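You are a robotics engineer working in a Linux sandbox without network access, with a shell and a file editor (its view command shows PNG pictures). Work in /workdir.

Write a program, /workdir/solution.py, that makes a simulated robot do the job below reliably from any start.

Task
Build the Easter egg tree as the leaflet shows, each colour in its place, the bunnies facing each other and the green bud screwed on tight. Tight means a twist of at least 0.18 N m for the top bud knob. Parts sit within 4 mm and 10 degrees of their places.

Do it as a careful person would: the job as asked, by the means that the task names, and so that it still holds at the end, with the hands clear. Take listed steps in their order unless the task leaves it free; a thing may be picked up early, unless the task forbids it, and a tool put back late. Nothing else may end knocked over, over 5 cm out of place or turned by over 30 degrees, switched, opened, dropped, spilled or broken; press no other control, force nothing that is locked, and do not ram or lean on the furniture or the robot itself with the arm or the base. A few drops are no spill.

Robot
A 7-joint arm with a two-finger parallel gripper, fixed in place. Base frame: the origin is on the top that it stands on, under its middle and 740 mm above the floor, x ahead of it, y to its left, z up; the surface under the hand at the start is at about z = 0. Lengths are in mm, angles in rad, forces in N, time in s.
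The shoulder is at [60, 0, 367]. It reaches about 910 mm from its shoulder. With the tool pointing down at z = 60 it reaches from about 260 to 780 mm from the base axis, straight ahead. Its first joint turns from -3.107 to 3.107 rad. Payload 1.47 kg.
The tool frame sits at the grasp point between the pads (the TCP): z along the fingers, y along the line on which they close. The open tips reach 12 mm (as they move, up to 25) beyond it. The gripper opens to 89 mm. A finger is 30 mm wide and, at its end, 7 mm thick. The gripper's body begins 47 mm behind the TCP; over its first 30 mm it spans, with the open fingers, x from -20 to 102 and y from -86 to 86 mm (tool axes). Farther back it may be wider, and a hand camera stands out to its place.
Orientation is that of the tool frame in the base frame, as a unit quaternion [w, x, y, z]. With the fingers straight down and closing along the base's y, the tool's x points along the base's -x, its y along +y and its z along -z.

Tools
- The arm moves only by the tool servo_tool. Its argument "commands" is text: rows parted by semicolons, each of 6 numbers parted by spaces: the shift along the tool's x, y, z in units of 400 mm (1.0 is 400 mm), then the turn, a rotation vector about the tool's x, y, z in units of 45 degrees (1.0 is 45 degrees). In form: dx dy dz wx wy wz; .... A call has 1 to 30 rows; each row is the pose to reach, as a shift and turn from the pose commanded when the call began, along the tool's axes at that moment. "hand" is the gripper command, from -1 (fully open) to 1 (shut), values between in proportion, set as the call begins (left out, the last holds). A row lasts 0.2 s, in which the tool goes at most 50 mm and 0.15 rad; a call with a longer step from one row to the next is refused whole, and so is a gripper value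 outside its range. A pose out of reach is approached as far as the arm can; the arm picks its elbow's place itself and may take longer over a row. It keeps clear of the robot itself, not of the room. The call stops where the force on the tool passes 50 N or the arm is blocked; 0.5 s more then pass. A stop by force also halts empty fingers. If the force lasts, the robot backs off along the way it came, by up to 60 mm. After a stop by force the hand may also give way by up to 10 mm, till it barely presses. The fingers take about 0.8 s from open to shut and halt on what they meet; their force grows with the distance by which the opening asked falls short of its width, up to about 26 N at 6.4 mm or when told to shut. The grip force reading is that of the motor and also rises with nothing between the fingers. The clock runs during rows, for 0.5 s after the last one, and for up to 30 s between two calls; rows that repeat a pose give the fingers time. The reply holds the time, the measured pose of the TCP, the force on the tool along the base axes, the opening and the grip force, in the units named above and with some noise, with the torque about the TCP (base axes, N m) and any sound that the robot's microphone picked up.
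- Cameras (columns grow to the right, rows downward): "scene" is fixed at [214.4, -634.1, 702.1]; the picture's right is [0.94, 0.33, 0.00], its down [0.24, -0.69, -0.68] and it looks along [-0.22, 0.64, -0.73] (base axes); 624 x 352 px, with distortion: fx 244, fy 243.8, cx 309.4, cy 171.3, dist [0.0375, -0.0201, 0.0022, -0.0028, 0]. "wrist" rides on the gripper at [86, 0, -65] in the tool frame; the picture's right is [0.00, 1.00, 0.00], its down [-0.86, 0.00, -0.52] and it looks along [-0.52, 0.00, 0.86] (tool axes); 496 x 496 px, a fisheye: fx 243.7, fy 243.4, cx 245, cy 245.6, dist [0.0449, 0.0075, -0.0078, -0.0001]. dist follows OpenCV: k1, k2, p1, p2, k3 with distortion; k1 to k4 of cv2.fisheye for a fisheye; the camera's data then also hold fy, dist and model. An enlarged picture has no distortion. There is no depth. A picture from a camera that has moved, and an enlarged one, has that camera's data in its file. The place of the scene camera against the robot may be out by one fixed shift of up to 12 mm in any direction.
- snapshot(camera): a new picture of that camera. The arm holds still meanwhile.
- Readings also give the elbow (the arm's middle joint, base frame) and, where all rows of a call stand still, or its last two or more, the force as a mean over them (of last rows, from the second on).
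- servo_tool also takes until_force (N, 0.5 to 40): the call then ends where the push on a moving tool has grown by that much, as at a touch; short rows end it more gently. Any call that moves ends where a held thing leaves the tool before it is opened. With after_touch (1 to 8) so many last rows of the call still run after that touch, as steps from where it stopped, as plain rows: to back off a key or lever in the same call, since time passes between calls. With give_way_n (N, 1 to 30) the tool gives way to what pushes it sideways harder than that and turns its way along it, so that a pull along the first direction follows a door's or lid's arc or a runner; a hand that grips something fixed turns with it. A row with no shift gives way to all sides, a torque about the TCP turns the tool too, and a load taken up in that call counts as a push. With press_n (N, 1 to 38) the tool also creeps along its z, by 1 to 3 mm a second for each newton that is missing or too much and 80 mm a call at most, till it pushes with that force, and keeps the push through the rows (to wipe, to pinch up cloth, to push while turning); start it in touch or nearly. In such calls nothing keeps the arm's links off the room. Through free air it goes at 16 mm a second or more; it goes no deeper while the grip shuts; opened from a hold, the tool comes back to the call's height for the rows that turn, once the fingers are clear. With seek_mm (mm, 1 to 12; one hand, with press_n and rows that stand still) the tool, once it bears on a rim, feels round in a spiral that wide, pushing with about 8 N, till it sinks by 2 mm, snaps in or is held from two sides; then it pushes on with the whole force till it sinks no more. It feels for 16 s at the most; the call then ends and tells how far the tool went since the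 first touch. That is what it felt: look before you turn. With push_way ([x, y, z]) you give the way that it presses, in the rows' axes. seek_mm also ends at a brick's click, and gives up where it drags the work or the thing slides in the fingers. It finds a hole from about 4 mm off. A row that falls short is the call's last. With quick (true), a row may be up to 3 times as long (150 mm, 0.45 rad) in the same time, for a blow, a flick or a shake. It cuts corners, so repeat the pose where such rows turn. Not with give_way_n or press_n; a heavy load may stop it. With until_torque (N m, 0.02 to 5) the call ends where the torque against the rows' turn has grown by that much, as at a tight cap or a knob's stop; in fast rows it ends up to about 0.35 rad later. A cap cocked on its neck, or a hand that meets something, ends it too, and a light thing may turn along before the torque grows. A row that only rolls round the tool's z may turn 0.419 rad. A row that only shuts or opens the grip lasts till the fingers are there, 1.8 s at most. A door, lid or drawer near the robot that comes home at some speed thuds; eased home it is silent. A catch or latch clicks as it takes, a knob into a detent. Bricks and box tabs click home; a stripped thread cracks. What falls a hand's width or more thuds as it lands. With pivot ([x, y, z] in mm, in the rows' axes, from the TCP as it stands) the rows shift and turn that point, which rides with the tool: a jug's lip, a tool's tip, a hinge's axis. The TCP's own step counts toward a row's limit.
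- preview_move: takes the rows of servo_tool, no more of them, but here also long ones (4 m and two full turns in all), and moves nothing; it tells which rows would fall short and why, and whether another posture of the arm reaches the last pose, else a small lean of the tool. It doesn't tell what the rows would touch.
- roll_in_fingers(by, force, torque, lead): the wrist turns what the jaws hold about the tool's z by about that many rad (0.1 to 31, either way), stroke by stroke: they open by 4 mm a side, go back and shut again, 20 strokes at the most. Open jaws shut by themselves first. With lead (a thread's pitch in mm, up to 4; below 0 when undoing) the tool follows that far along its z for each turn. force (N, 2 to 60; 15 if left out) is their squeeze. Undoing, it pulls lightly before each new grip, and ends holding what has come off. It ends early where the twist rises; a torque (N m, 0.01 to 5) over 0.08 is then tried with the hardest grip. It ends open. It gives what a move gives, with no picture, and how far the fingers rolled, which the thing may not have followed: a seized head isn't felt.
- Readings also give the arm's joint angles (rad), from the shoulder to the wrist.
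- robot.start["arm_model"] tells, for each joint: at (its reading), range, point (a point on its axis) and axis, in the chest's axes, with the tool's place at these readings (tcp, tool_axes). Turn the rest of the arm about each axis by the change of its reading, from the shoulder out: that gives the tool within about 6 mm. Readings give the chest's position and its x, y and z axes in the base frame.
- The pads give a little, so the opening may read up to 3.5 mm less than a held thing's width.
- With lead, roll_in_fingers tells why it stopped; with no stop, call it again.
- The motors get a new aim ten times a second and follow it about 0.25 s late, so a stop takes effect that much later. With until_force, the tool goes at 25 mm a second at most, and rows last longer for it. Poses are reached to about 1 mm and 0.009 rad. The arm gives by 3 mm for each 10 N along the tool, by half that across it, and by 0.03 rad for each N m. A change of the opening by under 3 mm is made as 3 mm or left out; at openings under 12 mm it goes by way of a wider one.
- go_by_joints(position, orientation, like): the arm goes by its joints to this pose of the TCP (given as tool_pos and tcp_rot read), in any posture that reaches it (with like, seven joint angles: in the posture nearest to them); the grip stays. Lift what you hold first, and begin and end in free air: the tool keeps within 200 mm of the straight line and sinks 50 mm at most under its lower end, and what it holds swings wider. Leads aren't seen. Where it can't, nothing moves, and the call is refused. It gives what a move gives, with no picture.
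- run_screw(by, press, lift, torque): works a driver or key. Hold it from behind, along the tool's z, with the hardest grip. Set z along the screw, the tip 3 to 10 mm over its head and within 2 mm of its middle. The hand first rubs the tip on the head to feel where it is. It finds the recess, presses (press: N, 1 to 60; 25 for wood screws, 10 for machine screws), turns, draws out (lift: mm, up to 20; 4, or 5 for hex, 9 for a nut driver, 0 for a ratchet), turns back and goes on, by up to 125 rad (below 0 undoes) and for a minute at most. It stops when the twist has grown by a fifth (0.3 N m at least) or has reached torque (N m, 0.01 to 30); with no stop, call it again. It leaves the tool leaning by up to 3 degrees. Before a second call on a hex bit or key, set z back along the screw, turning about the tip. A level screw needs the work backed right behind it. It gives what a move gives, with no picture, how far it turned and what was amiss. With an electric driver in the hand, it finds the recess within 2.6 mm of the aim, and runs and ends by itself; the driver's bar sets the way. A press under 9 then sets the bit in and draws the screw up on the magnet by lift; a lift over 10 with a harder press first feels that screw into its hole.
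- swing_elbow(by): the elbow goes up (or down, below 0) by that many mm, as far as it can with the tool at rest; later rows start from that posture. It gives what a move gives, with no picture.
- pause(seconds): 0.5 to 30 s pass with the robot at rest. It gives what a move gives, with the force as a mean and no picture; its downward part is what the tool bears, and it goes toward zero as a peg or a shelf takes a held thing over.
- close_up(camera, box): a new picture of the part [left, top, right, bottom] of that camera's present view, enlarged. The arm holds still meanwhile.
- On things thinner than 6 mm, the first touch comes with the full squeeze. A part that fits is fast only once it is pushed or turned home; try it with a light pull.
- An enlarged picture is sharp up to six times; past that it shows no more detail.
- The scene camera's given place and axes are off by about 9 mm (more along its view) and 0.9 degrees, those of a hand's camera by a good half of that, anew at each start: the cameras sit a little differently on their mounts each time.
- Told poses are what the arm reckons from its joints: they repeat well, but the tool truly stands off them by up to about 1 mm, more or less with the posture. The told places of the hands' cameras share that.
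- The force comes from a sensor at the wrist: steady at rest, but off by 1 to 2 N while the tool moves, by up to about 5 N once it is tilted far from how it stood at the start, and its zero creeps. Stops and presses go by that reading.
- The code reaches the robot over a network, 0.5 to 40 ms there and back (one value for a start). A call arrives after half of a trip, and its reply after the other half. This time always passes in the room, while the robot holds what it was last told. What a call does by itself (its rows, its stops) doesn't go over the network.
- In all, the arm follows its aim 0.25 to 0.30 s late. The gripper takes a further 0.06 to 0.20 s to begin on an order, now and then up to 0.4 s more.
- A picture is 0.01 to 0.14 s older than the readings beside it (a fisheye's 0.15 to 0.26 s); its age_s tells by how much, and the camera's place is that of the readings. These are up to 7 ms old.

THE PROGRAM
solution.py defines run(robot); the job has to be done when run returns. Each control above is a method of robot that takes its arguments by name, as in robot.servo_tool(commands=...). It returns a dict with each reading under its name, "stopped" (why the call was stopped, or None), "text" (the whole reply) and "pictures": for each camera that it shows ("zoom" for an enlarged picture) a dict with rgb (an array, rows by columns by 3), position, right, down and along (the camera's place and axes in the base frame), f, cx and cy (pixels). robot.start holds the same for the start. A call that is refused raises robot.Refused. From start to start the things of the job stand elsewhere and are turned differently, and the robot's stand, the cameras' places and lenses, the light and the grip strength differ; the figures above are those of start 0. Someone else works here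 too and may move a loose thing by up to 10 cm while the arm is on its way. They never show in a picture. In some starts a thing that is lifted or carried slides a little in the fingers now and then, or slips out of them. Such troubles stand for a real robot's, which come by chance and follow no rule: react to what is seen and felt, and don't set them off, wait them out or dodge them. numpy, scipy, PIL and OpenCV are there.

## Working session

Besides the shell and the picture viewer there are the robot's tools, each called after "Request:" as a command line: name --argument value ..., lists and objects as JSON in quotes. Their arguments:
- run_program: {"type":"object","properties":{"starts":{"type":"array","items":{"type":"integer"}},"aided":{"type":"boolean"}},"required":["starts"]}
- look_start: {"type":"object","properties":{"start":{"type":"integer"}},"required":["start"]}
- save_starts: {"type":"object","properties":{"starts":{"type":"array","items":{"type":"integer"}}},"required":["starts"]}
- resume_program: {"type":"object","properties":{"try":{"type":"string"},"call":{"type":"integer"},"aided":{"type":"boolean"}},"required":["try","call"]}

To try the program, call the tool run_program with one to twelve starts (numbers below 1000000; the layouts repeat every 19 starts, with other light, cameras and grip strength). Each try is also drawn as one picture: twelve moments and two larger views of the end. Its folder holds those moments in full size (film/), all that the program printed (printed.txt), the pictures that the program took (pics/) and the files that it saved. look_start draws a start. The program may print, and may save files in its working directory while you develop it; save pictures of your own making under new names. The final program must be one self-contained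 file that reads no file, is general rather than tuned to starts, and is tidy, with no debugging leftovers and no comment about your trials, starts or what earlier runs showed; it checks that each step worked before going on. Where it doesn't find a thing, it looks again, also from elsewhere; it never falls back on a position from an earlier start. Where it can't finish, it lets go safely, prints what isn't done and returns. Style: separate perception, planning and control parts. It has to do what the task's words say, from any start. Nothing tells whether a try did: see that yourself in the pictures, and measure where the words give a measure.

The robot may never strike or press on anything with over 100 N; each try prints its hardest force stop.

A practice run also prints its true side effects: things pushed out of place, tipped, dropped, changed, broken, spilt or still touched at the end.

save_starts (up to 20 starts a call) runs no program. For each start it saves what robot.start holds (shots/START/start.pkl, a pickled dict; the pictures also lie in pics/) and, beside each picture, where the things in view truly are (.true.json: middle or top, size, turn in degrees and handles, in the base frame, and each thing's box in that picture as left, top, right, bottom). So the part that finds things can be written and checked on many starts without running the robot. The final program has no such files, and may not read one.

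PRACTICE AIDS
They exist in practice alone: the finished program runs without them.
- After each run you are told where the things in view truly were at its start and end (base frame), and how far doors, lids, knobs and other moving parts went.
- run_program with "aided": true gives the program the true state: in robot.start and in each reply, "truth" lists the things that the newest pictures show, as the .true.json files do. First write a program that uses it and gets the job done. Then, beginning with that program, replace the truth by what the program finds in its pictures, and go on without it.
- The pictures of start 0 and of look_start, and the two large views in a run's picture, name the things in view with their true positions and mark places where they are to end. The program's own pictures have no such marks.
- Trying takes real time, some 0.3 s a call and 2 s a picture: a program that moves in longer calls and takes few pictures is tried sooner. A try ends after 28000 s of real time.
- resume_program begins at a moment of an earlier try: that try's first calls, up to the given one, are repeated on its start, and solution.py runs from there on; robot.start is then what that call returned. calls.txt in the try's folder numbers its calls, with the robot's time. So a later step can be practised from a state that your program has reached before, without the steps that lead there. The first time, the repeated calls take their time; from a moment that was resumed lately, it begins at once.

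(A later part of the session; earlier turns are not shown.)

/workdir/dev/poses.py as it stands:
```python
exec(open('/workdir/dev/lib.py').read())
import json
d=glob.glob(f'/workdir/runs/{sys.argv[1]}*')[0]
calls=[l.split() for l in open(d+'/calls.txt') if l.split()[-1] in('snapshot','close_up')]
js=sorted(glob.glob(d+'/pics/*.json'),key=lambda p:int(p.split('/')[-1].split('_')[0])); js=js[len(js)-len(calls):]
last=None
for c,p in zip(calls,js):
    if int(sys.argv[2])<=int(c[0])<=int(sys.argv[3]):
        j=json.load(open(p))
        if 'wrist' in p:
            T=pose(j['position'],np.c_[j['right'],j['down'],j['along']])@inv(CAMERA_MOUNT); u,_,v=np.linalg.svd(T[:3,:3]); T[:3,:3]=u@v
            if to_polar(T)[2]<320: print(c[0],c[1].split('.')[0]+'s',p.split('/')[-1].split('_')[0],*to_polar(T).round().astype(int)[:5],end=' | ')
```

View /workdir/runs/072_start179/film.png

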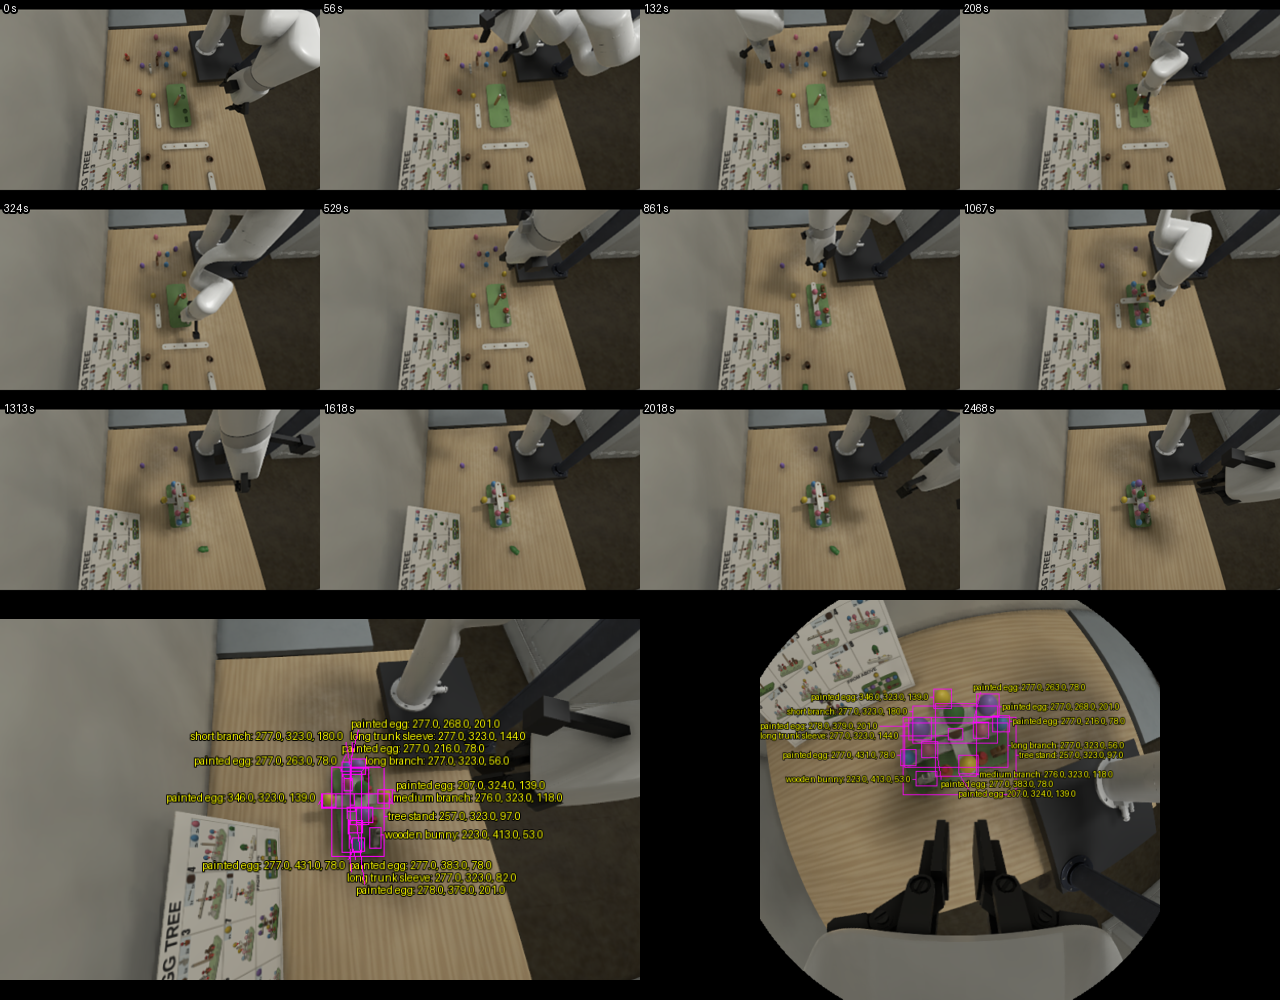

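```bash
cd /workdir; awk '$2>1200 && $2<2150 {printf "%s:%d:%s ", $1,$2,substr($4,1,4)}' runs/072_start179/calls.txt | fold -w 200 | head -60; echo; python3 dev/poses.py 072_start179 850 1400; echo; grep -n "no free route" solution.py
```

```text
918:1201:serv 919:1201:snap 920:1201:clos 921:1204:serv 922:1204:snap 923:1205:clos 924:1207:serv 925:1208:serv 926:1210:serv 927:1211:serv 928:1212:serv 929:1218:serv 930:1219:serv 931:1222:serv 932:
1222:snap 933:1222:clos 934:1234:prev 935:1236:serv 936:1236:prev 937:1236:prev 938:1237:serv 939:1237:prev 940:1242:serv 941:1242:snap 942:1242:clos 943:1243:serv 944:1245:serv 945:1246:serv 946:1249
:serv 947:1249:clos 948:1251:serv 949:1254:serv 950:1254:clos 951:1254:prev 952:1258:serv 953:1260:swin 954:1260:clos 955:1260:snap 956:1262:serv 957:1265:serv 958:1266:serv 959:1269:serv 960:1270:pre
v 961:1273:serv 962:1273:prev 963:1273:prev 964:1275:serv 965:1275:prev 966:1275:prev 967:1275:prev 968:1275:prev 969:1281:serv 970:1284:swin 971:1287:serv 972:1287:prev 973:1291:serv 974:1291:prev 97
5:1294:serv 976:1294:prev 977:1298:serv 978:1298:prev 979:1301:serv 980:1301:prev 981:1304:serv 982:1305:swin 983:1305:prev 984:1308:serv 985:1310:serv 986:1310:snap 987:1310:clos 988:1310:clos 989:13
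10:prev 990:1312:serv 991:1313:snap 992:1313:clos 993:1313:clos 994:1313:prev 995:1315:serv 996:1315:snap 997:1315:clos 998:1315:clos 999:1315:prev 1000:1317:serv 1001:1317:snap 1002:1317:clos 1003:13
17:clos 1004:1317:prev 1005:1320:serv 1006:1320:snap 1007:1320:clos 1008:1320:clos 1009:1320:prev 1010:1322:serv 1011:1322:snap 1012:1322:clos 1013:1322:clos 1014:1322:prev 1015:1324:serv 1016:1324:sn
ap 1017:1325:clos 1018:1325:clos 1019:1325:prev 1020:1326:serv 1021:1326:prev 1022:1327:serv 1023:1327:prev 1024:1329:serv 1025:1329:prev 1026:1330:serv 1027:1347:prev 1028:1348:serv 1029:1348:prev 10
30:1348:prev 1031:1350:serv 1032:1350:prev 1033:1355:serv 1034:1360:serv 1035:1361:serv 1036:1361:snap 1037:1361:clos 1038:1363:serv 1039:1364:serv 1040:1366:serv 1041:1369:serv 1042:1369:clos 1043:13
71:serv 1044:1373:serv 1045:1373:clos 1046:1373:prev 1047:1375:serv 1048:1375:prev 1049:1378:serv 1050:1378:prev 1051:1382:serv 1052:1384:serv 1053:1384:snap 1054:1384:clos 1055:1384:clos 1056:1384:pr
ev 1057:1386:serv 1058:1386:snap 1059:1386:clos 1060:1386:clos 1061:1386:prev 1062:1388:serv 1063:1388:snap 1064:1389:clos 1065:1389:clos 1066:1389:prev 1067:1391:serv 1068:1391:snap 1069:1391:clos 10
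70:1391:clos 1071:1391:prev 1072:1393:serv 1073:1393:snap 1074:1393:clos 1075:1393:clos 1076:1393:prev 1077:1396:serv 1078:1397:swin 1079:1397:snap 1080:1397:clos 1081:1397:clos 1082:1397:prev 1083:13
99:serv 1084:1399:snap 1085:1399:clos 1086:1399:clos 1087:1400:prev 1088:1401:serv 1089:1401:prev 1090:1402:serv 1091:1402:prev 1092:1404:serv 1093:1404:prev 1094:1405:serv 1095:1405:prev 1096:1407:se
rv 1097:1407:prev 1098:1408:serv 1099:1408:prev 1100:1409:serv 1101:1410:prev 1102:1411:serv 1103:1411:prev 1104:1412:serv 1105:1412:prev 1106:1416:serv 1107:1417:serv 1108:1417:snap 1109:1417:clos 11
10:1417:clos 1111:1417:prev 1112:1419:serv 1113:1419:snap 1114:1419:clos 1115:1420:clos 1116:1420:prev 1117:1422:serv 1118:1422:snap 1119:1422:clos 1120:1422:clos 1121:1422:prev 1122:1424:serv 1123:14
24:snap 1124:1424:clos 1125:1424:clos 1126:1424:prev 1127:1427:serv 1128:1427:snap 1129:1427:clos 1130:1427:clos 1131:1427:prev 1132:1429:serv 1133:1429:snap 1134:1429:clos 1135:1429:clos 1136:1459:pr
ev 1137:1461:serv 1138:1461:prev 1139:1461:prev 1140:1463:serv 1141:1463:prev 1142:1468:serv 1143:1473:serv 1144:1474:serv 1145:1474:prev 1146:1477:serv 1147:1478:prev 1148:1481:serv 1149:1481:prev 11
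50:1484:serv 1151:1485:prev 1152:1488:serv 1153:1488:prev 1154:1491:serv 1155:1491:prev 1156:1496:serv 1157:1500:serv 1158:1502:serv 1159:1502:snap 1160:1502:clos 1161:1502:clos 1162:1502:prev 1163:15
04:serv 1164:1504:snap 1165:1504:clos 1166:1504:clos 1167:1504:prev 1168:1507:serv 1169:1507:snap 1170:1507:clos 1171:1507:clos 1172:1507:prev 1173:1509:serv 1174:1509:snap 1175:1509:clos 1176:1509:cl
os 1177:1509:prev 1178:1511:serv 1179:1511:snap 1180:1511:clos 1181:1512:clos 1182:1512:prev 1183:1514:serv 1184:1514:snap 1185:1514:clos 1186:1514:clos 1187:1514:prev 1188:1516:serv 1189:1517:swin 11
90:1517:snap 1191:1518:clos 1192:1518:clos 1193:1518:prev 1194:1519:serv 1195:1519:prev 1196:1520:serv 1197:1520:prev 1198:1522:serv 1199:1522:prev 1200:1523:serv 1201:1523:prev 1202:1525:serv 1203:15
25:prev 1204:1526:serv 1205:1526:prev 1206:1528:serv 1207:1528:prev 1208:1533:serv 1209:1534:swin 1210:1536:serv 1211:1538:serv 1212:1538:snap 1213:1538:clos 1214:1538:clos 1215:1538:prev 1216:1540:se
rv 1217:1540:snap 1218:1540:clos 1219:1540:clos 1220:1540:prev 1221:1543:serv 1222:1543:snap 1223:1543:clos 1224:1543:clos 1225:1543:prev 1226:1545:serv 1227:1545:snap 1228:1545:clos 1229:1546:clos 12
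30:1546:prev 1231:1548:serv 1232:1548:snap 1233:1548:clos 1234:1548:clos 1235:1548:prev 1236:1551:serv 1237:1551:snap 1238:1551:clos 1239:1551:clos 1240:1551:prev 1241:1555:serv 1242:1555:snap 1243:15
55:clos 1244:1555:clos 1245:1585:prev 1246:1587:serv 1247:1587:prev 1248:1587:prev 1249:1587:prev 1250:1587:prev 1251:1587:prev 1252:1587:prev 1253:1587:prev 1254:1587:prev 1255:1587:prev 1256:1587:pr
ev 1257:1587:prev 1258:1587:prev 1259:1587:prev 1260:1587:prev 1261:1587:prev 1262:1587:prev 1263:1589:serv 1264:1589:prev 1265:1593:serv 1266:1593:snap 1267:1593:clos 1268:1593:prev 1269:1596:serv 12
70:1596:prev 1271:1601:serv 1272:1606:serv 1273:1607:serv 1274:1607:snap 1275:1607:clos 1276:1607:clos 1277:1607:prev 1278:1609:serv 1279:1610:snap 1280:1610:clos 1281:1610:clos 1282:1610:prev 1283:16
12:serv 1284:1613:swin 1285:1613:snap 1286:1613:clos 1287:1613:clos 1288:1613:prev 1289:1615:serv 1290:1616:snap 1291:1616:clos 1292:1616:clos 1293:1616:prev 1294:1618:serv 1295:1619:swin 1296:1619:sn
ap 1297:1619:clos 1298:1619:clos 1299:1619:prev 1300:1621:serv 1301:1622:snap 1302:1622:clos 1303:1622:clos 1304:1622:prev 1305:1624:serv 1306:1624:snap 1307:1624:clos 1308:1624:clos 1309:1624:prev 13
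10:1625:serv 1311:1626:prev 1312:1627:serv 1313:1627:prev 1314:1628:serv 1315:1628:prev 1316:1630:serv 1317:1630:prev 1318:1631:serv 1319:1631:prev 1320:1633:serv 1321:1633:prev 1322:1634:serv 1323:16
34:prev 1324:1638:serv 1325:1639:serv 1326:1639:snap 1327:1639:clos 1328:1639:clos 1329:1639:prev 1330:1642:serv 1331:1642:snap 1332:1642:clos 1333:1642:clos 1334:1642:prev 1335:1644:serv 1336:1644:sn
ap 1337:1644:clos 1338:1644:clos 1339:1644:prev 1340:1646:serv 1341:1647:snap 1342:1647:clos 1343:1647:clos 1344:1647:prev 1345:1649:serv 1346:1649:snap 1347:1649:clos 1348:1649:clos 1349:1649:prev 13
50:1651:serv 1351:1652:swin 1352:1653:snap 1353:1653:clos 1354:1653:clos 1355:1653:prev 1356:1655:serv 1357:1655:snap 1358:1655:clos 1359:1655:clos 1360:1685:prev 1361:1687:serv 1362:1687:prev 1363:16
87:prev 1364:1687:prev 1365:1687:prev 1366:1688:serv 1367:1688:prev 1368:1693:serv 1369:1695:serv 1370:1695:prev 1371:1698:serv 1372:1699:prev 1373:1702:serv 1374:1702:prev 1375:1705:serv 1376:1706:pr
ev 1377:1709:serv 1378:1709:prev 1379:1712:serv 1380:1712:prev 1381:1717:serv 1382:1721:serv 1383:1723:serv 1384:1723:snap 1385:1723:clos 1386:1723:clos 1387:1723:prev 1388:1725:serv 1389:1725:snap 13
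90:1725:clos 1391:1725:clos 1392:1725:prev 1393:1727:serv 1394:1727:snap 1395:1728:clos 1396:1728:clos 1397:1728:prev 1398:1730:serv 1399:1730:snap 1400:1730:clos 1401:1730:clos 1402:1730:prev 1403:17
32:serv 1404:1732:snap 1405:1732:clos 1406:1732:clos 1407:1732:prev 1408:1735:serv 1409:1735:snap 1410:1735:clos 1411:1735:clos 1412:1735:prev 1413:1737:serv 1414:1738:swin 1415:1739:snap 1416:1739:cl
os 1417:1739:clos 1418:1739:prev 1419:1740:serv 1420:1740:prev 1421:1741:serv 1422:1742:prev 1423:1743:serv 1424:1743:prev 1425:1744:serv 1426:1744:prev 1427:1746:serv 1428:1746:prev 1429:1747:serv 14
30:1747:prev 1431:1749:serv 1432:1749:prev 1433:1750:serv 1434:1750:prev 1435:1751:serv 1436:1752:prev 1437:1755:serv 1438:1756:serv 1439:1756:snap 1440:1756:clos 1441:1756:clos 1442:1756:prev 1443:17
59:serv 1444:1759:snap 1445:1759:clos 1446:1759:clos 1447:1759:prev 1448:1761:serv 1449:1761:snap 1450:1761:clos 1451:1761:clos 1452:1761:prev 1453:1763:serv 1454:1763:snap 1455:1763:clos 1456:1764:cl
os 1457:1764:prev 1458:1766:serv 1459:1766:snap 1460:1766:clos 1461:1766:clos 1462:1766:prev 1463:1768:serv 1464:1768:snap 1465:1768:clos 1466:1768:clos 1467:1798:prev 1468:1800:serv 1469:1800:prev 14
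70:1800:prev 1471:1802:serv 1472:1802:prev 1473:1806:serv 1474:1806:prev 1475:1810:serv 1476:1810:prev 1477:1813:serv 1478:1813:prev 1479:1816:serv 1480:1817:prev 1481:1820:serv 1482:1820:prev 1483:18
23:serv 1484:1823:prev 1485:1826:serv 1486:1828:serv 1487:1828:snap 1488:1828:clos 1489:1828:clos 1490:1828:prev 1491:1830:serv 1492:1830:snap 1493:1830:clos 1494:1831:clos 1495:1831:prev 1496:1833:se
rv 1497:1833:snap 1498:1833:clos 1499:1833:clos 1500:1833:prev 1501:1835:serv 1502:1835:snap 1503:1835:clos 1504:1835:clos 1505:1835:prev 1506:1838:serv 1507:1838:snap 1508:1838:clos 1509:1838:clos 15
10:1838:prev 1511:1840:serv 1512:1840:snap 1513:1840:clos 1514:1840:clos 1515:1840:prev 1516:1842:serv 1517:1842:snap 1518:1842:clos 1519:1842:clos 1520:1843:prev 1521:1844:serv 1522:1844:prev 1523:18
45:serv 1524:1845:prev 1525:1847:serv 1526:1847:prev 1527:1848:serv 1528:1848:prev 1529:1850:serv 1530:1850:prev 1531:1851:serv 1532:1851:prev 1533:1852:serv 1534:1853:prev 1535:1858:serv 1536:1859:sw
in 1537:1861:serv 1538:1862:serv 1539:1863:snap 1540:1863:clos 1541:1863:clos 1542:1863:prev 1543:1865:serv 1544:1865:snap 1545:1865:clos 1546:1865:clos 1547:1865:prev 1548:1868:serv 1549:1868:snap 15
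50:1868:clos 1551:1868:clos 1552:1868:prev 1553:1870:serv 1554:1870:snap 1555:1870:clos 1556:1870:clos 1557:1870:prev 1558:1873:serv 1559:1873:snap 1560:1873:clos 1561:1873:clos 1562:1873:prev 1563:18
75:serv 1564:1876:snap 1565:1876:clos 1566:1876:clos 1567:1876:prev 1568:1879:serv 1569:1880:snap 1570:1880:clos 1571:1880:clos 1572:1910:prev 1573:1912:serv 1574:1912:prev 1575:1912:prev 1576:1913:se
rv 1577:1913:prev 1578:1918:serv 1579:1920:swin 1580:1920:prev 1581:1924:serv 1582:1924:prev 1583:1927:serv 1584:1927:prev 1585:1931:serv 1586:1931:prev 1587:1934:serv 1588:1934:prev 1589:1937:serv 15
90:1937:prev 1591:1941:serv 1592:1942:serv 1593:1942:snap 1594:1942:clos 1595:1942:clos 1596:1943:prev 1597:1945:serv 1598:1945:snap 1599:1945:clos 1600:1945:clos 1601:1945:prev 1602:1947:serv 1603:19
47:snap 1604:1947:clos 1605:1947:clos 1606:1947:prev 1607:1949:serv 1608:1950:snap 1609:1950:clos 1610:1950:clos 1611:1950:prev 1612:1952:serv 1613:1952:snap 1614:1952:clos 1615:1952:clos 1616:1952:pr
ev 1617:1954:serv 1618:1954:snap 1619:1954:clos 1620:1954:clos 1621:1954:prev 1622:1957:serv 1623:1957:snap 1624:1957:clos 1625:1957:clos 1626:1957:prev 1627:1958:serv 1628:1958:prev 1629:1960:serv 16
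30:1960:prev 1631:1961:serv 1632:1961:prev 1633:1963:serv 1634:1963:prev 1635:1964:serv 1636:1964:prev 1637:1965:serv 1638:1965:prev 1639:1967:serv 1640:1967:prev 1641:1971:serv 1642:1972:serv 1643:19
72:snap 1644:1972:clos 1645:1972:clos 1646:1972:prev 1647:1974:serv 1648:1974:snap 1649:1975:clos 1650:1975:clos 1651:1975:prev 1652:1977:serv 1653:1977:snap 1654:1977:clos 1655:1977:clos 1656:1977:pr
ev 1657:1979:serv 1658:1979:snap 1659:1979:clos 1660:1979:clos 1661:1979:prev 1662:1982:serv 1663:1982:snap 1664:1982:clos 1665:1982:clos 1666:1982:prev 1667:1984:serv 1668:1985:swin 1669:1985:snap 16
70:1985:clos 1671:1985:clos 1672:1985:prev 1673:1988:serv 1674:1988:snap 1675:1988:clos 1676:1988:clos 1677:2018:prev 1678:2019:serv 1679:2019:prev 1680:2019:prev 1681:2020:prev 1682:2020:prev 1683:20
21:serv 1684:2021:prev 1685:2026:serv 1686:2028:serv 1687:2028:snap 1688:2028:clos 1689:2030:serv 1690:2031:serv 1691:2033:serv 1692:2034:serv 1693:2037:serv 1694:2037:clos 1695:2039:serv 1696:2041:se
rv 1697:2041:clos 1698:2042:prev 1699:2047:serv 1700:2052:serv 1701:2053:swin 1702:2055:serv 1703:2055:prev 1704:2057:serv 1705:2059:go_b 1706:2061:go_b 1707:2063:go_b 1708:2064:go_b 1709:2066:go_b 17
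10:2067:go_b 1711:2068:go_b 1712:2068:prev 1713:2072:serv 1714:2072:clos 1715:2074:serv 1716:2078:serv 1717:2080:serv 1718:2082:serv 1719:2083:prev 1720:2086:serv 1721:2086:prev 1722:2086:prev 1723:20

858 1118s 916 48 433 195 -49 -22 | 867 1130s 926 65 691 108 -5 0 | 881 1150s 940 58 348 253 -13 1 | 884 1152s 943 56 389 247 -11 1 | 894 1172s 953 56 388 268 -11 1 | 903 1180s 962 52 520 94 38 -25 | 910 1189s 970 51 511 30 39 -25 | 914 1194s 974 52 516 68 38 -25 | 919 1201s 979 53 434 240 36 -25 | 922 1204s 982 64 386 239 26 -25 | 932 1222s 992 58 408 255 32 -25 | 941 1242s 1001 67 790 95 17 32 | 955 1260s 1016 80 580 73 -80 35 | 1036 1361s 1098 78 588 92 103 52 | 1266 1593s 1331 74 579 94 -121 -43 | 
2111:            raise Trouble("there is no free route")
```

```bash
cd /workdir; cat src/d_planning.py | sed -n 1,330p
```

```text
# ======================================================================================
# Planning
# ======================================================================================

# ---- The arm ------------------------------------------------------------------------------------

UP = np.array([0.0, 0.0, 1.0])
DOWN = pose(rotation=np.diag([1.0, -1.0, -1.0]))
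SHOULDER = np.array([60.0, 0.0, 367.0])
UPPER_ARM, FOREARM, WRIST_TO_TOOL = np.array([[52.5, 0, 293], [-77.5, 0, 342.5], [-76, 0, 247]])
JOINT_LIMITS = np.array([[-3.05, -2.02, -3.05, -0.05, -3.05, -1.65, -3.05], [3.05, 2.05, 3.05, 3.15, 3.05, 3.1, 3.05]])


def from_polar(polar):
    """The tool's pose for (azimuth, radius, height, spin, tilt, roll) about the arm's first axis.

    With no spin the camera is on the far side of the hand; with a tilt above 0 it is raised.
    """
    azimuth, radius, height, spin, tilt, roll = polar
    return (pose(FIRST_AXIS) @ turn("z", azimuth) @ shift(radius, 0, height)
            @ turn("z", spin) @ DOWN @ turn("y", tilt) @ turn("x", roll))


def to_polar(tool):
    offset = tool[:3, 3] - FIRST_AXIS
    azimuth = heading(offset)
    spin, tilt, roll = Rotation.from_matrix((DOWN @ turn("z", -azimuth) @ tool)[:3, :3]).as_euler("ZYX", degrees=True)
    return np.array([azimuth, norm(offset[:2]), offset[2], -spin, tilt, roll])


def polar_line(start, end, step, angle_step):
    """Poses evenly spaced from one polar place to another, without the first."""
    probe = [from_polar(polar) for polar in np.linspace(start, end, 7)]
    moves = np.array([to_vector(inv(a) @ b) for a, b in zip(probe, probe[1:])])
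    count = 6 * max(norm(moves[:, :3], axis=1).max() / step, np.degrees(norm(moves[:, 3:], axis=1).max()) / angle_step)
    return [from_polar(polar) for polar in np.linspace(start, end, int(count) + 2)[1:]]


def joint_turns(axis, angles):
    return Rotation.from_rotvec(np.multiply.outer(angles, np.eye(3)[axis])).as_matrix()


def postures(tool):
    """Joint angles (rad) that put the tool there with the arm off the pole, for a range of angles of the last joint."""
    last = np.linspace(-3, 3, 61)
    wrist = tool[:3, :3] @ np.diag([-1.0, -1.0, 1.0]) @ joint_turns(2, -last)
    reach = tool[:3, 3] - wrist @ WRIST_TO_TOOL - SHOULDER
    line, upper, fore = unit(reach), norm(UPPER_ARM), norm(FOREARM)
    bend = ((reach * reach).sum(1) - upper**2 - fore**2) / (2 * upper * fore)
    elbow = np.arccos(bend.clip(-1, 1)) + np.arctan2(*UPPER_ARM[::2]) - np.arctan2(*FOREARM[::2])
    span = UPPER_ARM + joint_turns(1, elbow) @ FOREARM
    lean = np.arctan2(span[:, 0], span[:, 2])
    along = (line * wrist[:, :, 1]).sum(1)
    across = wrist[:, :, 1] - along[:, None] * line
    swivel = -along / np.tan(elbow - lean) / (norm(across, axis=1) + 1e-9)
    found = []
    for side in (1, -1):
        out = (swivel[:, None] * unit(across)
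               + side * np.sqrt((1 - swivel**2).clip(0))[:, None] * np.cross(line, unit(across)))
        arm = np.stack([out, np.cross(line, out), line], -1) @ joint_turns(1, -lean)
        rest = (arm @ joint_turns(1, elbow)).transpose(0, 2, 1) @ wrist
        spine = np.r_[np.linspace(0 * reach, arm @ UPPER_ARM, 4), np.linspace(arm @ UPPER_ARM, reach, 6)] + SHOULDER
        off_pole = norm(spine[..., :2] - POLE, axis=-1).min(0) > 115
        for sign in (1, -1):
            joints = np.c_[np.arctan2(sign * arm[:, 1, 2], sign * arm[:, 0, 2]), sign * np.arccos(arm[:, 2, 2].clip(-1, 1)),
                           np.arctan2(sign * arm[:, 2, 1], -sign * arm[:, 2, 0]), elbow,
                           np.arctan2(-rest[:, 0, 1], rest[:, 1, 1]), np.arctan2(-rest[:, 2, 0], rest[:, 2, 2]), last]
            found.append(joints[(abs(bend) < 1) & (abs(swivel) < 1) & off_pole])
    joints = np.vstack(found)
    return joints[((joints > JOINT_LIMITS[0]) & (joints < JOINT_LIMITS[1])).all(1)]


def swivel(joints):
    """How far the elbow is swung out of the upright plane, as the joints show it."""
    return np.degrees(np.hypot(joints[..., 2], joints[..., 4] / 2))


def awkwardness(joints):
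    """A cost for an elbow that is swung out, stretched or folded up, and for a wrist that is nearly straight."""
    elbow, bend = joints[3], joints[5] * np.cos(joints[4])
    return (swivel(joints) / 28) ** 2 + max(0, 4 * (0.9 - elbow), 30 * (elbow - 3.05)) + 12 * np.clip(0.25 - bend, 0, 0.3)


def likely_posture(tool):
    """The posture with the elbow most nearly up, or None if the tool's pose is out of reach."""
    joints = postures(tool)
    joints = joints[abs(wrap(np.degrees(joints[:, 0]) - heading(tool[:3, 3] - FIRST_AXIS))) < 110]
    return joints[swivel(joints).argmin()] if len(joints) else None


def skeleton(joints):
    """The turns of all links, and the places of the elbow and the wrist."""
    turns = list(itertools.accumulate((joint_turns(2 - i % 2, angle) for i, angle in enumerate(joints)), np.matmul))
    elbow = SHOULDER + turns[2] @ UPPER_ARM
    return turns, elbow, elbow + turns[3] @ FOREARM


def tool_at(joints):
    turns, _, wrist = skeleton(joints)
    return pose(wrist + turns[5] @ WRIST_TO_TOOL, turns[6] * [-1, -1, 1])


def tracked(joints, tools):
    """The postures in which the arm follows these poses: it moves its joints as little as it can."""
    for aim in tools:
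        for _ in range(3):
            (turns, elbow, wrist), tool = skeleton(joints), tool_at(joints)
            axes = np.array([frame[:, 2 - i % 2] for i, frame in enumerate(turns)])
            pivots = np.array([SHOULDER, SHOULDER, SHOULDER, elbow, wrist, wrist, tool[:3, 3]])
            rates = np.c_[np.cross(axes, tool[:3, 3] - pivots) / 300, axes]
            miss = np.r_[(aim - tool)[:3, 3] / 300, to_vector(aim @ inv(tool))[3:]]
            step = rates @ np.linalg.solve(rates.T @ rates + 1e-4 * np.eye(6), miss)
            joints = (joints + step / max(1, abs(step).max() / 0.15)).clip(*JOINT_LIMITS)
        yield joints


def link_balls(joints):
    """Balls (x, y, z, radius) along the forearm and the wrist."""
    turns, elbow, wrist = skeleton(joints)
    flange = wrist + turns[5] @ (WRIST_TO_TOOL * [1, 0, 0])
    balls = np.r_[np.linspace([*elbow, 85], [*wrist, 65], 7), np.linspace([*wrist, 65], [*flange, 55], 3)]
    if abs(joints[5]) < 0.35:  # a nearly straight wrist may swing round to any side of the tool
        balls = np.r_[balls, moved_balls(pose(flange, turns[5]), np.c_[circle(76, n=8), np.full((8, 2), [0, 60])])]
    return balls


# ---- Keeping clear ------------------------------------------------------------------------------


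def box_balls(low, high, spacing, radius=0.0):
    """Balls spread over the faces of a box."""
    axes = [np.linspace(a, b, int(np.ceil(abs(b - a) / spacing)) + 1) for a, b in zip(low, high)]
    points = np.stack(np.meshgrid(*axes), -1).reshape(-1, 3)
    points = points[(np.isclose(points, low) | np.isclose(points, high)).any(1)]
    return np.c_[points, np.full(len(points), radius)]


HOUSING_BALLS = np.vstack([
    box_balls((-19, -50, -49), (25, 50, -77), 13, 2), box_balls((-34, -48, -81), (34, 48, -145), 17, 4),
    box_balls((-52, -30, -84), (-36, 30, -114), 15, 3), np.linspace((90, 0, -78, 24), (38, 0, -125, 16), 5),
    np.linspace((0, 0, -165, 46), (0, 0, -250, 46), 4)])
SIGHT_LINE = np.linspace((*CAMERA_MOUNT[:3, 3], 0), (26, 0, -8, 0), 12)


@functools.cache
def finger_balls(gap):
    inner, tip = gap / 2, fingertip(gap)
    knuckle = min(inner + 47, 84)
    bends = [(inner + 12, tip - 30), (inner + 22, tip - 38), (knuckle, tip - 62), (knuckle - 5, tip - 90)]
    link = np.vstack([np.linspace(a, b, 4) for a, b in zip(bends, bends[1:])])
    balls = np.vstack([box_balls((-13.5, inner + 2, tip - 2), (13.5, inner + 5, tip - 44), 6, 2),
                       box_balls((-14, inner + 11, tip - 22), (14, inner + 11, tip - 44), 9, 2),
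                       [(x, inner + 5 + back / 3, tip - back, 2) for x in (-14, -7, 0, 7, 14) for back in (9, 15)],
                       [(x, y, z, 3) for x in (-16, 0, 16) for y, z in link]])
    return np.r_[balls, balls * [1, -1, 1, 1]]


def part_balls(kind):
    balls = []
    for piece in kind.blocks:
        radius = min(piece.half.min(), 8)
        local = box_balls(radius - piece.half, piece.half - radius, 12, radius)
        balls.append(np.c_[apply(piece.frame, local[:, :3]), local[:, 3]])
    return np.vstack(balls)


def moved_balls(frame, balls):
    return np.c_[apply(frame, balls[:, :3]), balls[:, 3]]


def arm_balls(tool, gap):
    """The hand and the forearm as they are likely to be with the tool at that pose."""
    return np.r_[moved_balls(tool, np.r_[finger_balls(round(gap)), HOUSING_BALLS]), link_balls(likely_posture(tool))]


class Obstacles:
    """Distances from balls to some things, and to the walls and furniture that stand round the table."""

    FAR, OPEN_RADIUS = 60.0, 420.0

    def __init__(self, things, table=None):
        blocks = [(thing.pose @ piece.frame, piece) for thing in things for piece in thing.kind.blocks]
        self.table = table
        self.centres = np.array([frame[:3, 3] for frame, _ in blocks])
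        self.axes = np.array([frame[:3, :3] for frame, _ in blocks])
        self.halves = np.array([piece.half for _, piece in blocks])
        self.corners = np.array([piece.corner for _, piece in blocks])
        self.extents = np.einsum("bij,bj->bi", abs(self.axes), self.halves)

    def distances(self, balls):
        points, radii = balls[:, :3], balls[:, 3]
        low, high = (points - radii[:, None]).min(0) - self.FAR, (points + radii[:, None]).max(0) + self.FAR
        near = ((self.centres + self.extents > low) & (self.centres - self.extents < high)).all(1)
        nearest = np.full(len(balls), np.inf)
        if near.any():
            corners = self.corners[near, None]
            out = abs((points - self.centres[near, None]) @ self.axes[near]) - self.halves[near, None]
            x, y, z = out[..., 0] + corners, out[..., 1] + corners, out[..., 2]
            side = np.hypot(x.clip(0), y.clip(0)) + np.maximum(x, y).clip(max=0) - corners
            nearest = (np.hypot(side.clip(0), z.clip(0)) + np.maximum(side, z).clip(max=0)).min(0)
        if self.table:
            within = self.OPEN_RADIUS - norm(points[:, :2] - FIRST_AXIS[:2], axis=1)
            nearest = np.minimum(nearest, np.maximum(self.table.headroom(points), within))
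        return np.minimum(nearest - radii, self.FAR)


def in_the_way(parts, balls):
    return [part for part in parts if Obstacles([part]).distances(balls).min() < 8]


class Space:
    """The room that the hand and the arm have among the things on the table."""

    def __init__(self, things, table, reserved=None):
        """Nothing is to be put down among the balls reserved."""
        self.room, self.base = Obstacles(things, table), Obstacles([Thing(ROBOT_BASE, UPRIGHT)])
        self.reserved, self.known_efforts = reserved, {}

    def clearance(self, tool, gap, load=None, joints=None):
        """The least distance of the hand, its load (balls in the tool's frame) and the arm from anything."""
        fingers, housing = moved_balls(tool, finger_balls(round(gap))), moved_balls(tool, HOUSING_BALLS)
        hand = np.r_[fingers, housing]
        gaps = [self.room.distances(hand).min(), self.base.distances(hand).min() - 5,
                (housing[:, 2] - housing[:, 3]).min(), (fingers[:, 2] - fingers[:, 3]).min() + 12]
        if load is not None:
            load = moved_balls(tool, load)
            gaps += [self.room.distances(load).min(), self.base.distances(load).min()]
        return min(gaps + ([] if joints is None else [self.arm_clearance(joints)]))

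    def arm_clearance(self, joints):
        links = link_balls(joints)
        return min(self.room.distances(links).min(), (links[:, 2] - links[:, 3]).min())

    def free_run(self, joints, tools):
        """How many of these poses the arm can follow from its posture before its links stray too near to something."""
        floor = min(self.arm_clearance(joints) - 1, 8)
        for count, (posture, tool) in enumerate(zip(tracked(joints, tools), tools)):
            room = self.arm_clearance(posture)
            if room < floor:
                plain = likely_posture(tool)
                if plain is None or room < min(self.arm_clearance(plain) - 6, 8):
                    return count
        return len(tools)

    def effort(self, tools, gap):
        """A cost for working at these poses, from tightness, awkward reach and a blocked view; None if it can't be."""
        key = (gap, np.round(tools, 3).tobytes())
        if key not in self.known_efforts:
            self.known_efforts[key] = self.reckon_effort(tools, gap)
        return self.known_efforts[key]

    def reckon_effort(self, tools, gap, least=2.0):
        spin = abs(to_polar(tools[0])[3])
        if spin > 166:
            return None
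        tightest, strain = Obstacles.FAR, 0.0
        for i, tool in enumerate(tools):
            joints = None
            if i in (0, len(tools) - 1):
                joints = likely_posture(tool) if self.clearance(tool, gap) >= least else None
                if joints is None or swivel(joints) > 75:
                    return None
                strain = max(strain, awkwardness(joints))
            tightest = min(tightest, self.clearance(tool, gap, joints=joints))
            if tightest < least:
                return None
        sight = self.room.distances(np.vstack([moved_balls(tool, SIGHT_LINE) for tool in tools[-3:]])).min()
        return strain + (spin / 115) ** 4 + max(0, 11 - tightest) ** 2 / 10 + np.clip(14 - sight, 0, 12) / 2

    def free_spots(self, kind, near, count=4):
        """Roomy places on the table, within easy reach, for a part of that kind; a long one may fit only some ways round."""
        spots = np.array([from_polar((azimuth, radius, 0, 0, 0, 0))[:3, 3]
                          for azimuth in range(-110, 111, 5) for radius in range(280, 600, 30)])
        balls = np.c_[spots + [0, 0, 12], np.full(len(spots), kind.radius + 20)]
        room = np.minimum(self.room.distances(balls), self.room.table.margin(spots) - kind.radius - 60)
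        if self.reserved is not None:
            apart = norm(balls[:, None, :3] - self.reserved[:, :3], axis=2) - self.reserved[:, 3] - balls[:, 3:]
            room = np.minimum(room, apart.min(1) - kind.radius)
        chosen = []
        for i in np.argsort(norm(spots - near, axis=1) / 25 + abs(norm(spots - FIRST_AXIS, axis=1) - 400) / 25 - room):
            if room[i] > min(0, 50 - kind.radius) and all(norm(spots[i] - other) > 70 for other in chosen):
                chosen.append(spots[i])
        return chosen[:count]

    def has_room(self, kind, frame):
        """Whether a part can be put down in that pose."""
        balls = moved_balls(frame, part_balls(kind))
        if self.reserved is not None and Obstacles([Thing(kind, frame)]).distances(self.reserved).min() < 20:
            return False
        return self.room.distances(balls).min() > 12 and self.room.table.margin(balls[:, :3]).min() > 50


# ---- Routes -------------------------------------------------------------------------------------


def explore(start, goal, is_clear):
    """A free way between two hemmed-in polar places, or None: random trees grow from both till they meet."""
    chance, scale = np.random.default_rng(0), np.array([5, 1, 1, 1.2, 2.5, 2.5])
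    trees = [[[start]], [[goal]]]

    def nearest(tree, place):
        return tree[norm((np.array([path[-1] for path in tree]) - place) * scale, axis=1).argmin()]

    for attempt in range(3000):
        side = attempt % 2
        aim = trees[side][0][0] + chance.normal(0, [40, 120, 150, 50, 20, 0]) * chance.uniform(0.3, 1.3)
        aim[3] = np.clip(aim[3], -170, 170)
        path = nearest(trees[side], aim)
        path = path + [path[-1] + unit((aim - path[-1]) * scale) / scale * chance.uniform(15, 50)]
        if is_clear(*path[-2:]):
            trees[side].append(path)
            other = nearest(trees[1 - side], path[-1])
            if is_clear(path[-1], other[-1]):
                ahead, places = (path + other[::-1])[::1 - 2 * side], []
                while len(ahead) > 1:
                    ahead = ahead[next((i for i in range(len(ahead) - 1, 1, -1) if is_clear(ahead[0], ahead[i])), 1):]
                    places.append(ahead[0])
                return places
    return None


def routes(space, start, goal, gap, load=None):
    """Collision-free lists of polar places from start to goal, the plain and roomy ones first."""
    ends = [from_polar(start), from_polar(goal)]
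    end_room = [min(space.clearance(tool, gap, load, likely_posture(tool)) - 1.5, 5) for tool in ends]
    if likely_posture(ends[1]) is None or end_room[1] < -2:
        return
```

```bash
cd /workdir; sed -n 330,600p src/d_planning.py
```

```text
    @functools.cache
    def room_along(a, b, plenty):
        for tool in polar_line(np.array(a), np.array(b), 14, 4):
            needed = min([plenty] + [room + plenty / 130 * norm(tool[:2, 3] - end[:2, 3]) for room, end in zip(end_room, ends)])
            joints = likely_posture(tool)
            if joints is None or space.clearance(tool, gap, load, joints) < needed:
                return False
        return True

    def is_clear(a, b, plenty=20):
        return room_along(tuple(a), tuple(b), plenty)

    def raised(polar, height, radii=(0, 1e3)):
        return np.r_[polar[0], np.clip(polar[1], *radii), max(polar[2], height), polar[3:]]

    if is_clear(start, goal):
        yield [goal]
    for height, radii, lift in itertools.product(
            (110, 170, 240, 300, 360, 420), ((240, 650), (330, 450), (340, 350), (430, 450)), (1e3, 40)):
        up, down = ([end, raised(end, min(height, end[2] + lift)), raised(end, height, radii)] for end in (start, goal))
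        legs = [(a, b) for a, b in itertools.pairwise(up + down[::-1]) if abs(b - a).max() > 0.01]
        if all(is_clear(*leg) for leg in legs):
            yield [b for _, b in legs]
    for plenty in (18, 12, 7):
        places = explore(start, goal, functools.partial(is_clear, plenty=plenty))
        if places:
            yield places


def hubs(polar):
    """Polar places high above the table, those near this one first."""
    azimuth, radius, _, spin, tilt, _ = polar
    near = [(azimuth, np.clip(radius, 345, 400), 380, spin, np.clip(tilt, -10, 31), 0),
            (azimuth, 400, 340, np.clip(spin, -120, 120), 0, 0), (azimuth, 450, 330, spin, tilt, 0)]
    inward = [(share * azimuth, reach, 380, spin / 2, tilt / 2, 0) for share in (0.7, 0.4, 0.1) for reach in (400, 330)]
    return np.array(near + inward)


def unwinding_ways(space, joints, gap, load=None):
    """Chains of postures in free air from a wound-up posture to a plain one, the roomiest first.

    Where the straight ways are blocked, they are bent more and more at random.
    """
    azimuth, _, _, spin, _, _ = to_polar(tool_at(joints))
    chance, found = np.random.default_rng(0), []
    for bend in (0, 0.3, 0.5, 0.7, 0.7, 1, 1):
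        for share, radius, height, fold in itertools.product((1, 0.6, 0.2), (345, 420), (380, 450), (0, 0.3, -0.3)):
            plain = likely_posture(from_polar((share * azimuth, radius, height, np.clip(spin, -120, 120), 0, 0)))
            if plain is None:
                continue
            bulge = bend * chance.normal(0, [1, 0.6, 0.6, 0.6, 0.6, 0.6, 0]) + [0, 0, 0, fold, 0, 0, 0]
            chain = (np.linspace(joints, plain, 21) + np.outer(np.sin(np.linspace(0, np.pi, 21)), bulge)).clip(*JOINT_LIMITS)
            room = min(space.clearance(tool_at(posture), gap, load, posture) for posture in chain[2:])
            if room > 10:
                found.append((share - abs(fold) - 5 * bend + min(room, 40), chain[4::4]))
        if len(found) >= 4:
            break
    return [chain for _, chain in sorted(found, key=lambda way: -way[0])]


def viewpoint(target, distance, spin, tilt):
    """The pose of the tool from which the camera looks straight at the target; farther off where the arm is cramped."""
    tool = from_polar((heading(target - FIRST_AXIS), 0, 0, spin, tilt, 0))
    for extra in (0, 50, 100, 150):
        tool[:3, 3] = target - tool[:3, :3] @ apply(CAMERA_MOUNT, (0, 0, distance + extra))
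        joints = likely_posture(tool)
        if joints is not None and joints[3] < 2.97 and swivel(joints) < 50:
            break
    return tool


# ---- Grasps -------------------------------------------------------------------------------------

HOVER = 65.0  # how far from a part the hand stops to look at it
SEATING_TILTS = (-25, -12, 0, 12, 25, 35, 45, 55, 63, 72)  # further down, the camera would only graze the part's place
TABLE_TILTS = (-45, -40, -35, *SEATING_TILTS)
TABLE_GAP = 1.8  # how near the fingers may come to the table


@dataclass(eq=False)
class Hold:
    """A place to hold a part."""

    point: tuple
    width: float
    floor: float  # how low on the part the fingers may come as it is seated
    turn: tuple = ("z", 0)  # of the closing line from the part's y
    cost: float = 0.0
    pad_x: float = 0.0  # where across the pads it is best held
    pad_depth: float = 12.0  # and how far back from the fingertips
    overhang: float = 0.0  # how much wider the hand has to open to pass the rest of the part
    least_slant: float = 0.0  # of the tool to the part's axis
    slack: float = 0.0  # how much narrower the part may get by turning between the fingers


def holds(kind):
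    length, _, height = np.ptp(kind.points, axis=0)
    end_to_end = Hold((0, 0, height / 2), height, 0, ("x", 90), cost=8)
    if kind in EGGS.values():
        return [Hold((0, 0, 16.5), 32.2, 2.5), end_to_end]
    if kind is TULIP:
        return [Hold((0, 0, 23.7), 32, SOCKET_DEPTH + 2.5)]
    if kind is BUD:
        return [Hold((0, 0, 27), 31.2, 3, pad_depth=19), end_to_end]
    if kind is SHORT_SLEEVE:
        return [Hold((0, 0, 15), 28, 2), end_to_end]
    if kind is LONG_SLEEVE:
        return [Hold((0, 0, 30), 28, 3), Hold((0, 0, 38), 28, 3, cost=0.4, pad_x=-6), end_to_end]
    if kind in BUNNIES:
        tail_and_belly = [Hold((-4.1, y, 22.5), 43, SOCKET_DEPTH + 2, ("z", 90), cost=6, overhang=14, least_slant=50)
                          for y in (-2.5, 2.5)]
        return [Hold((3, 0, 36), 14, SOCKET_DEPTH + 3), Hold((15, 0, 42.5), 14, SOCKET_DEPTH + 3, cost=4), *tail_and_belly]
    return [Hold((x, 0, 7.5), 28, 1.8, cost=abs(x) / 40) for x in (0, 25, 40, 55, 70, 85) if x < length / 2 - 20]


def pad_point(hold, rooms):
    """Where on the pad the hold goes: well inside it, with the fingers off the ground. rooms: (tilt, height) pairs."""
    tip = fingertip(hold.width)
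    options = sorted(itertools.product((0, -3, 3, -6, 6, -9, 9, -11, 11), (19, 15, 12, 10, 8, 6.5, 5, 4)),
                     key=lambda option: (option[0] - hold.pad_x) ** 2 / 2 + (hold.pad_depth - option[1]) ** 2)
    for x, depth in options:
        slopes = [(np.sin(np.radians(tilt)), np.cos(np.radians(tilt)), room) for tilt, room in rooms]
        if all((depth - 2) * cos + 13.5 * abs(sin) + x * sin + 2 <= room for sin, cos, room in slopes):
            return x, tip - depth
    return None


@dataclass(eq=False)
class Transfer:
    """A way to move a part: the tool's pose in the part's frame, the poses of the part, and the way in and out."""

    cost: float
    part: Thing
    hold: Hold
    grasp: np.ndarray
    start: np.ndarray
    goal: np.ndarray
    way_out: np.ndarray
    opening: float


def same_poses(kind, frame):
    """The poses in which a part of that kind looks the same; a round part that lies keeps its y level."""
    period = kind.period or (15 if frame[2, 2] > 0.9 else 360)
    return [frame @ turn("z", angle) for angle in np.arange(0, 360, period)]


def leans(part):
    """The attitudes in which a part may be set down: from each it rocks or falls upright by itself."""
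    if part.upright:
        return [UPRIGHT]
    if part.kind in BRANCHES:
        return [turn("x", 48 * np.sign(part.pose[2, 1]))]
    return [turn("y", angle) for angle in (0, 15, -15)]


def settled(kind, frame):
    """Where a part ends that is let go on the table: if it only leans, it tips upright about its lowest point."""
    if frame[2, 2] < (0.5 if kind in BRANCHES else 0.9):
        return frame
    pivot, upright = kind.points[apply(frame, kind.points)[:, 2].argmin()], turn("z", heading(frame[:2, 0]))
    return shift(*(apply(frame, pivot) - apply(upright, pivot))[:2]) @ upright


def waiting_poses(space, kind, spot, lean, seat=None):
    """Standing poses on a spot; with a seat, those that are turned to the arm about as the seat is."""
    angles = np.arange(0, 360, 15)
    if kind.period and seat is not None:
        angle = heading(seat[:2, 0]) - heading(seat[:3, 3] - FIRST_AXIS) + heading(spot - FIRST_AXIS)
        angles = [angle + play + half_turn for play in (0, -25, 25) for half_turn in range(0, 360, kind.period)]
    frames = [pose(spot) @ turn("z", angle) @ kind.resting(lean) for angle in angles]
    return [frame for frame in frames if space.has_room(kind, frame)]


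def lying_poses(space, part, spot):
    """The poses on a spot in which a part lies about as it does now and from which it is easiest to stand up."""
    kind, found = part.kind, []
    attitude = max(kind.lying, key=lambda lying: lying[2, :3] @ part.pose[2, :3])
    for angle in range(0, 360, 45):
        goal = pose(spot) @ turn("z", angle) @ kind.resting(pose(rotation=part.pose[:3, :3]) if kind in BRANCHES else attitude)
        onward = [waiting_poses(space, kind, spot, lean)[::2] for lean in leans(part) if space.has_room(kind, goal)]
        costs = [transfer.cost for goals in onward for transfer in transfers(space, Thing(kind, goal), goals, 40, TABLE_TILTS)]
        found += [(min(costs), goal)] if costs else []
    return [goal for _, goal in sorted(found, key=lambda option: option[0])[:3]]


def resting_places(space, held, near, gap, opening):
    """Poses on the table in which the held part can be put down, the best first: standing, or else as it hangs."""
    found = []
    for spot, standing, angle in itertools.product(space.free_spots(held.kind, near), (True, False), range(0, 360, 30)):
        tool = pose(spot) @ turn("z", angle) @ (inv(held.pose) if standing else DOWN)
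        fingers = moved_balls(tool, finger_balls(round(gap)))[:, 2].min() - 2
        tool = shift(0, 0, -min(fingers, apply(tool @ held.pose, held.kind.points)[:, 2].min())) @ tool
        effort = space.effort([tool, shift(0, 0, 50) @ tool], opening) if tool[2, 2] < -0.15 else None
        if effort is not None and space.has_room(held.kind, tool @ held.pose):
            found.append((effort + 20 * (not standing), tool @ held.pose))
    return [goal for _, goal in sorted(found, key=lambda option: option[0])[:4]]


def tilt_of(tool):
    return np.degrees(np.arctan2(tool[2, 0], -tool[2, 2]))


def face_grasps(branch):
    """Like grasps, for a branch on its edge or its back: the fingers come over its upper edge, between the pegs."""
    side, pegs = np.sign(branch.pose[2, 1]), np.array([solid.centre[0] for solid in branch.kind.solids[1:]])
    for x, flip in itertools.product((0, -30, 30, -84, 84), (0, 180)):
        if abs(pegs - x).min() > 22 and abs(x) < pegs.max():
            hold = Hold((x, 3 * side, BRANCH_THICKNESS / 2), BRANCH_THICKNESS, 0)
            head_on = shift(*hold.point) @ turn("x", -90 * side) @ turn("z", flip) @ DOWN
            yield abs(x) / 30, hold, head_on @ shift(0, 0, -fingertip(hold.width)), [branch.pose]


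def grasps(part, goal, tilts):
    """(cost, hold, grasp, fitting poses of the part) for taking a part and setting it at goal with the tool at a tilt."""
    kind, itself = part.kind, Obstacles([part])
    if kind in BRANCHES and not part.upright:
        yield from face_grasps(part) if goal[2, 2] < 0.9 else ()
        return
    attitude = UPRIGHT if goal[2, 2] > 0.995 else kind.resting(pose(rotation=goal[:3, :3]))
    on_table = apply(goal, kind.points)[:, 2].min() < 5
    for hold, flip, tilt in itertools.product(holds(kind), (0,) if part.upright and not kind.period else (0, 180), tilts):
        head_on = shift(*hold.point) @ turn(*hold.turn) @ turn("z", flip) @ DOWN
        slant = wrap(tilt - tilt_of(attitude @ head_on))
        aim = head_on @ turn("y", slant)
        starts = [start for start in same_poses(kind, part.pose) if abs((start @ aim)[2, 1]) < 0.2]
        if not starts or abs((attitude @ aim)[2, 1]) > 0.2 or abs(slant) < hold.least_slant:
            continue
        first = starts[0] @ aim
        pad = pad_point(hold, [(tilt_of(first), first[2, 3] - apply(part.pose, kind.points)[:, 2].min() - TABLE_GAP),
                               (tilt, (attitude @ aim)[2, 3] - (TABLE_GAP if on_table else hold.floor))])
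        if pad is None or not -50 < tilt_of(first) < 80:
            continue
        grasp = aim @ shift(-pad[0], 0, -pad[1])
        if itself.distances(moved_balls(starts[0] @ grasp, HOUSING_BALLS)).min() >= 3:
            yield hold.cost + (tilt / 35) ** 2 + (fingertip(hold.width) - pad[1] < 6) * 0.5, hold, grasp, starts


def ways_down(space, goals, grasp, width, rise):
    """For each goal onto which a part can be lowered by rise: (cost, that goal)."""
    heights = np.linspace(0, rise, int(rise / 20) + 2)
    for goal in goals:
        effort = space.effort([shift(0, 0, height) @ goal @ grasp for height in heights], width + 8)
        if effort is not None:
            yield effort, goal


def ways_in(space, starts, grasp, width):
    """For each pose of the part that can be taken: (cost, that pose, the way out, the fingers' opening)."""
    for start in starts:
        tool = start @ grasp
        overhung = space.base.distances(np.array([[*start[:2, 3], 86, 0]]))[0] < 45
        way = unit(UP - tool[:3, 2] * (20 if abs(tool[2, 1]) > 0.3 else 4 if overhung else 0.5))
        for extra, cost in ((13, 0), (7, 1.5)):
            effort = space.effort([pose(way * d) @ tool for d in (0, 15, 35, HOVER)], width + extra)
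            if effort is not None:
                yield effort + cost, start, way, width + extra
                break


def cheapest(options, count):
    return sorted(options, key=lambda option: option[0])[:count]


def typical_cost(options):
    """The mean cost of the three cheapest options, with a high price for each that is lacking."""
    return np.mean(([option[0] for option in cheapest(options, 3)] + [30] * 3)[:3])


def transfers(space, part, goals, rise, tilts):
```

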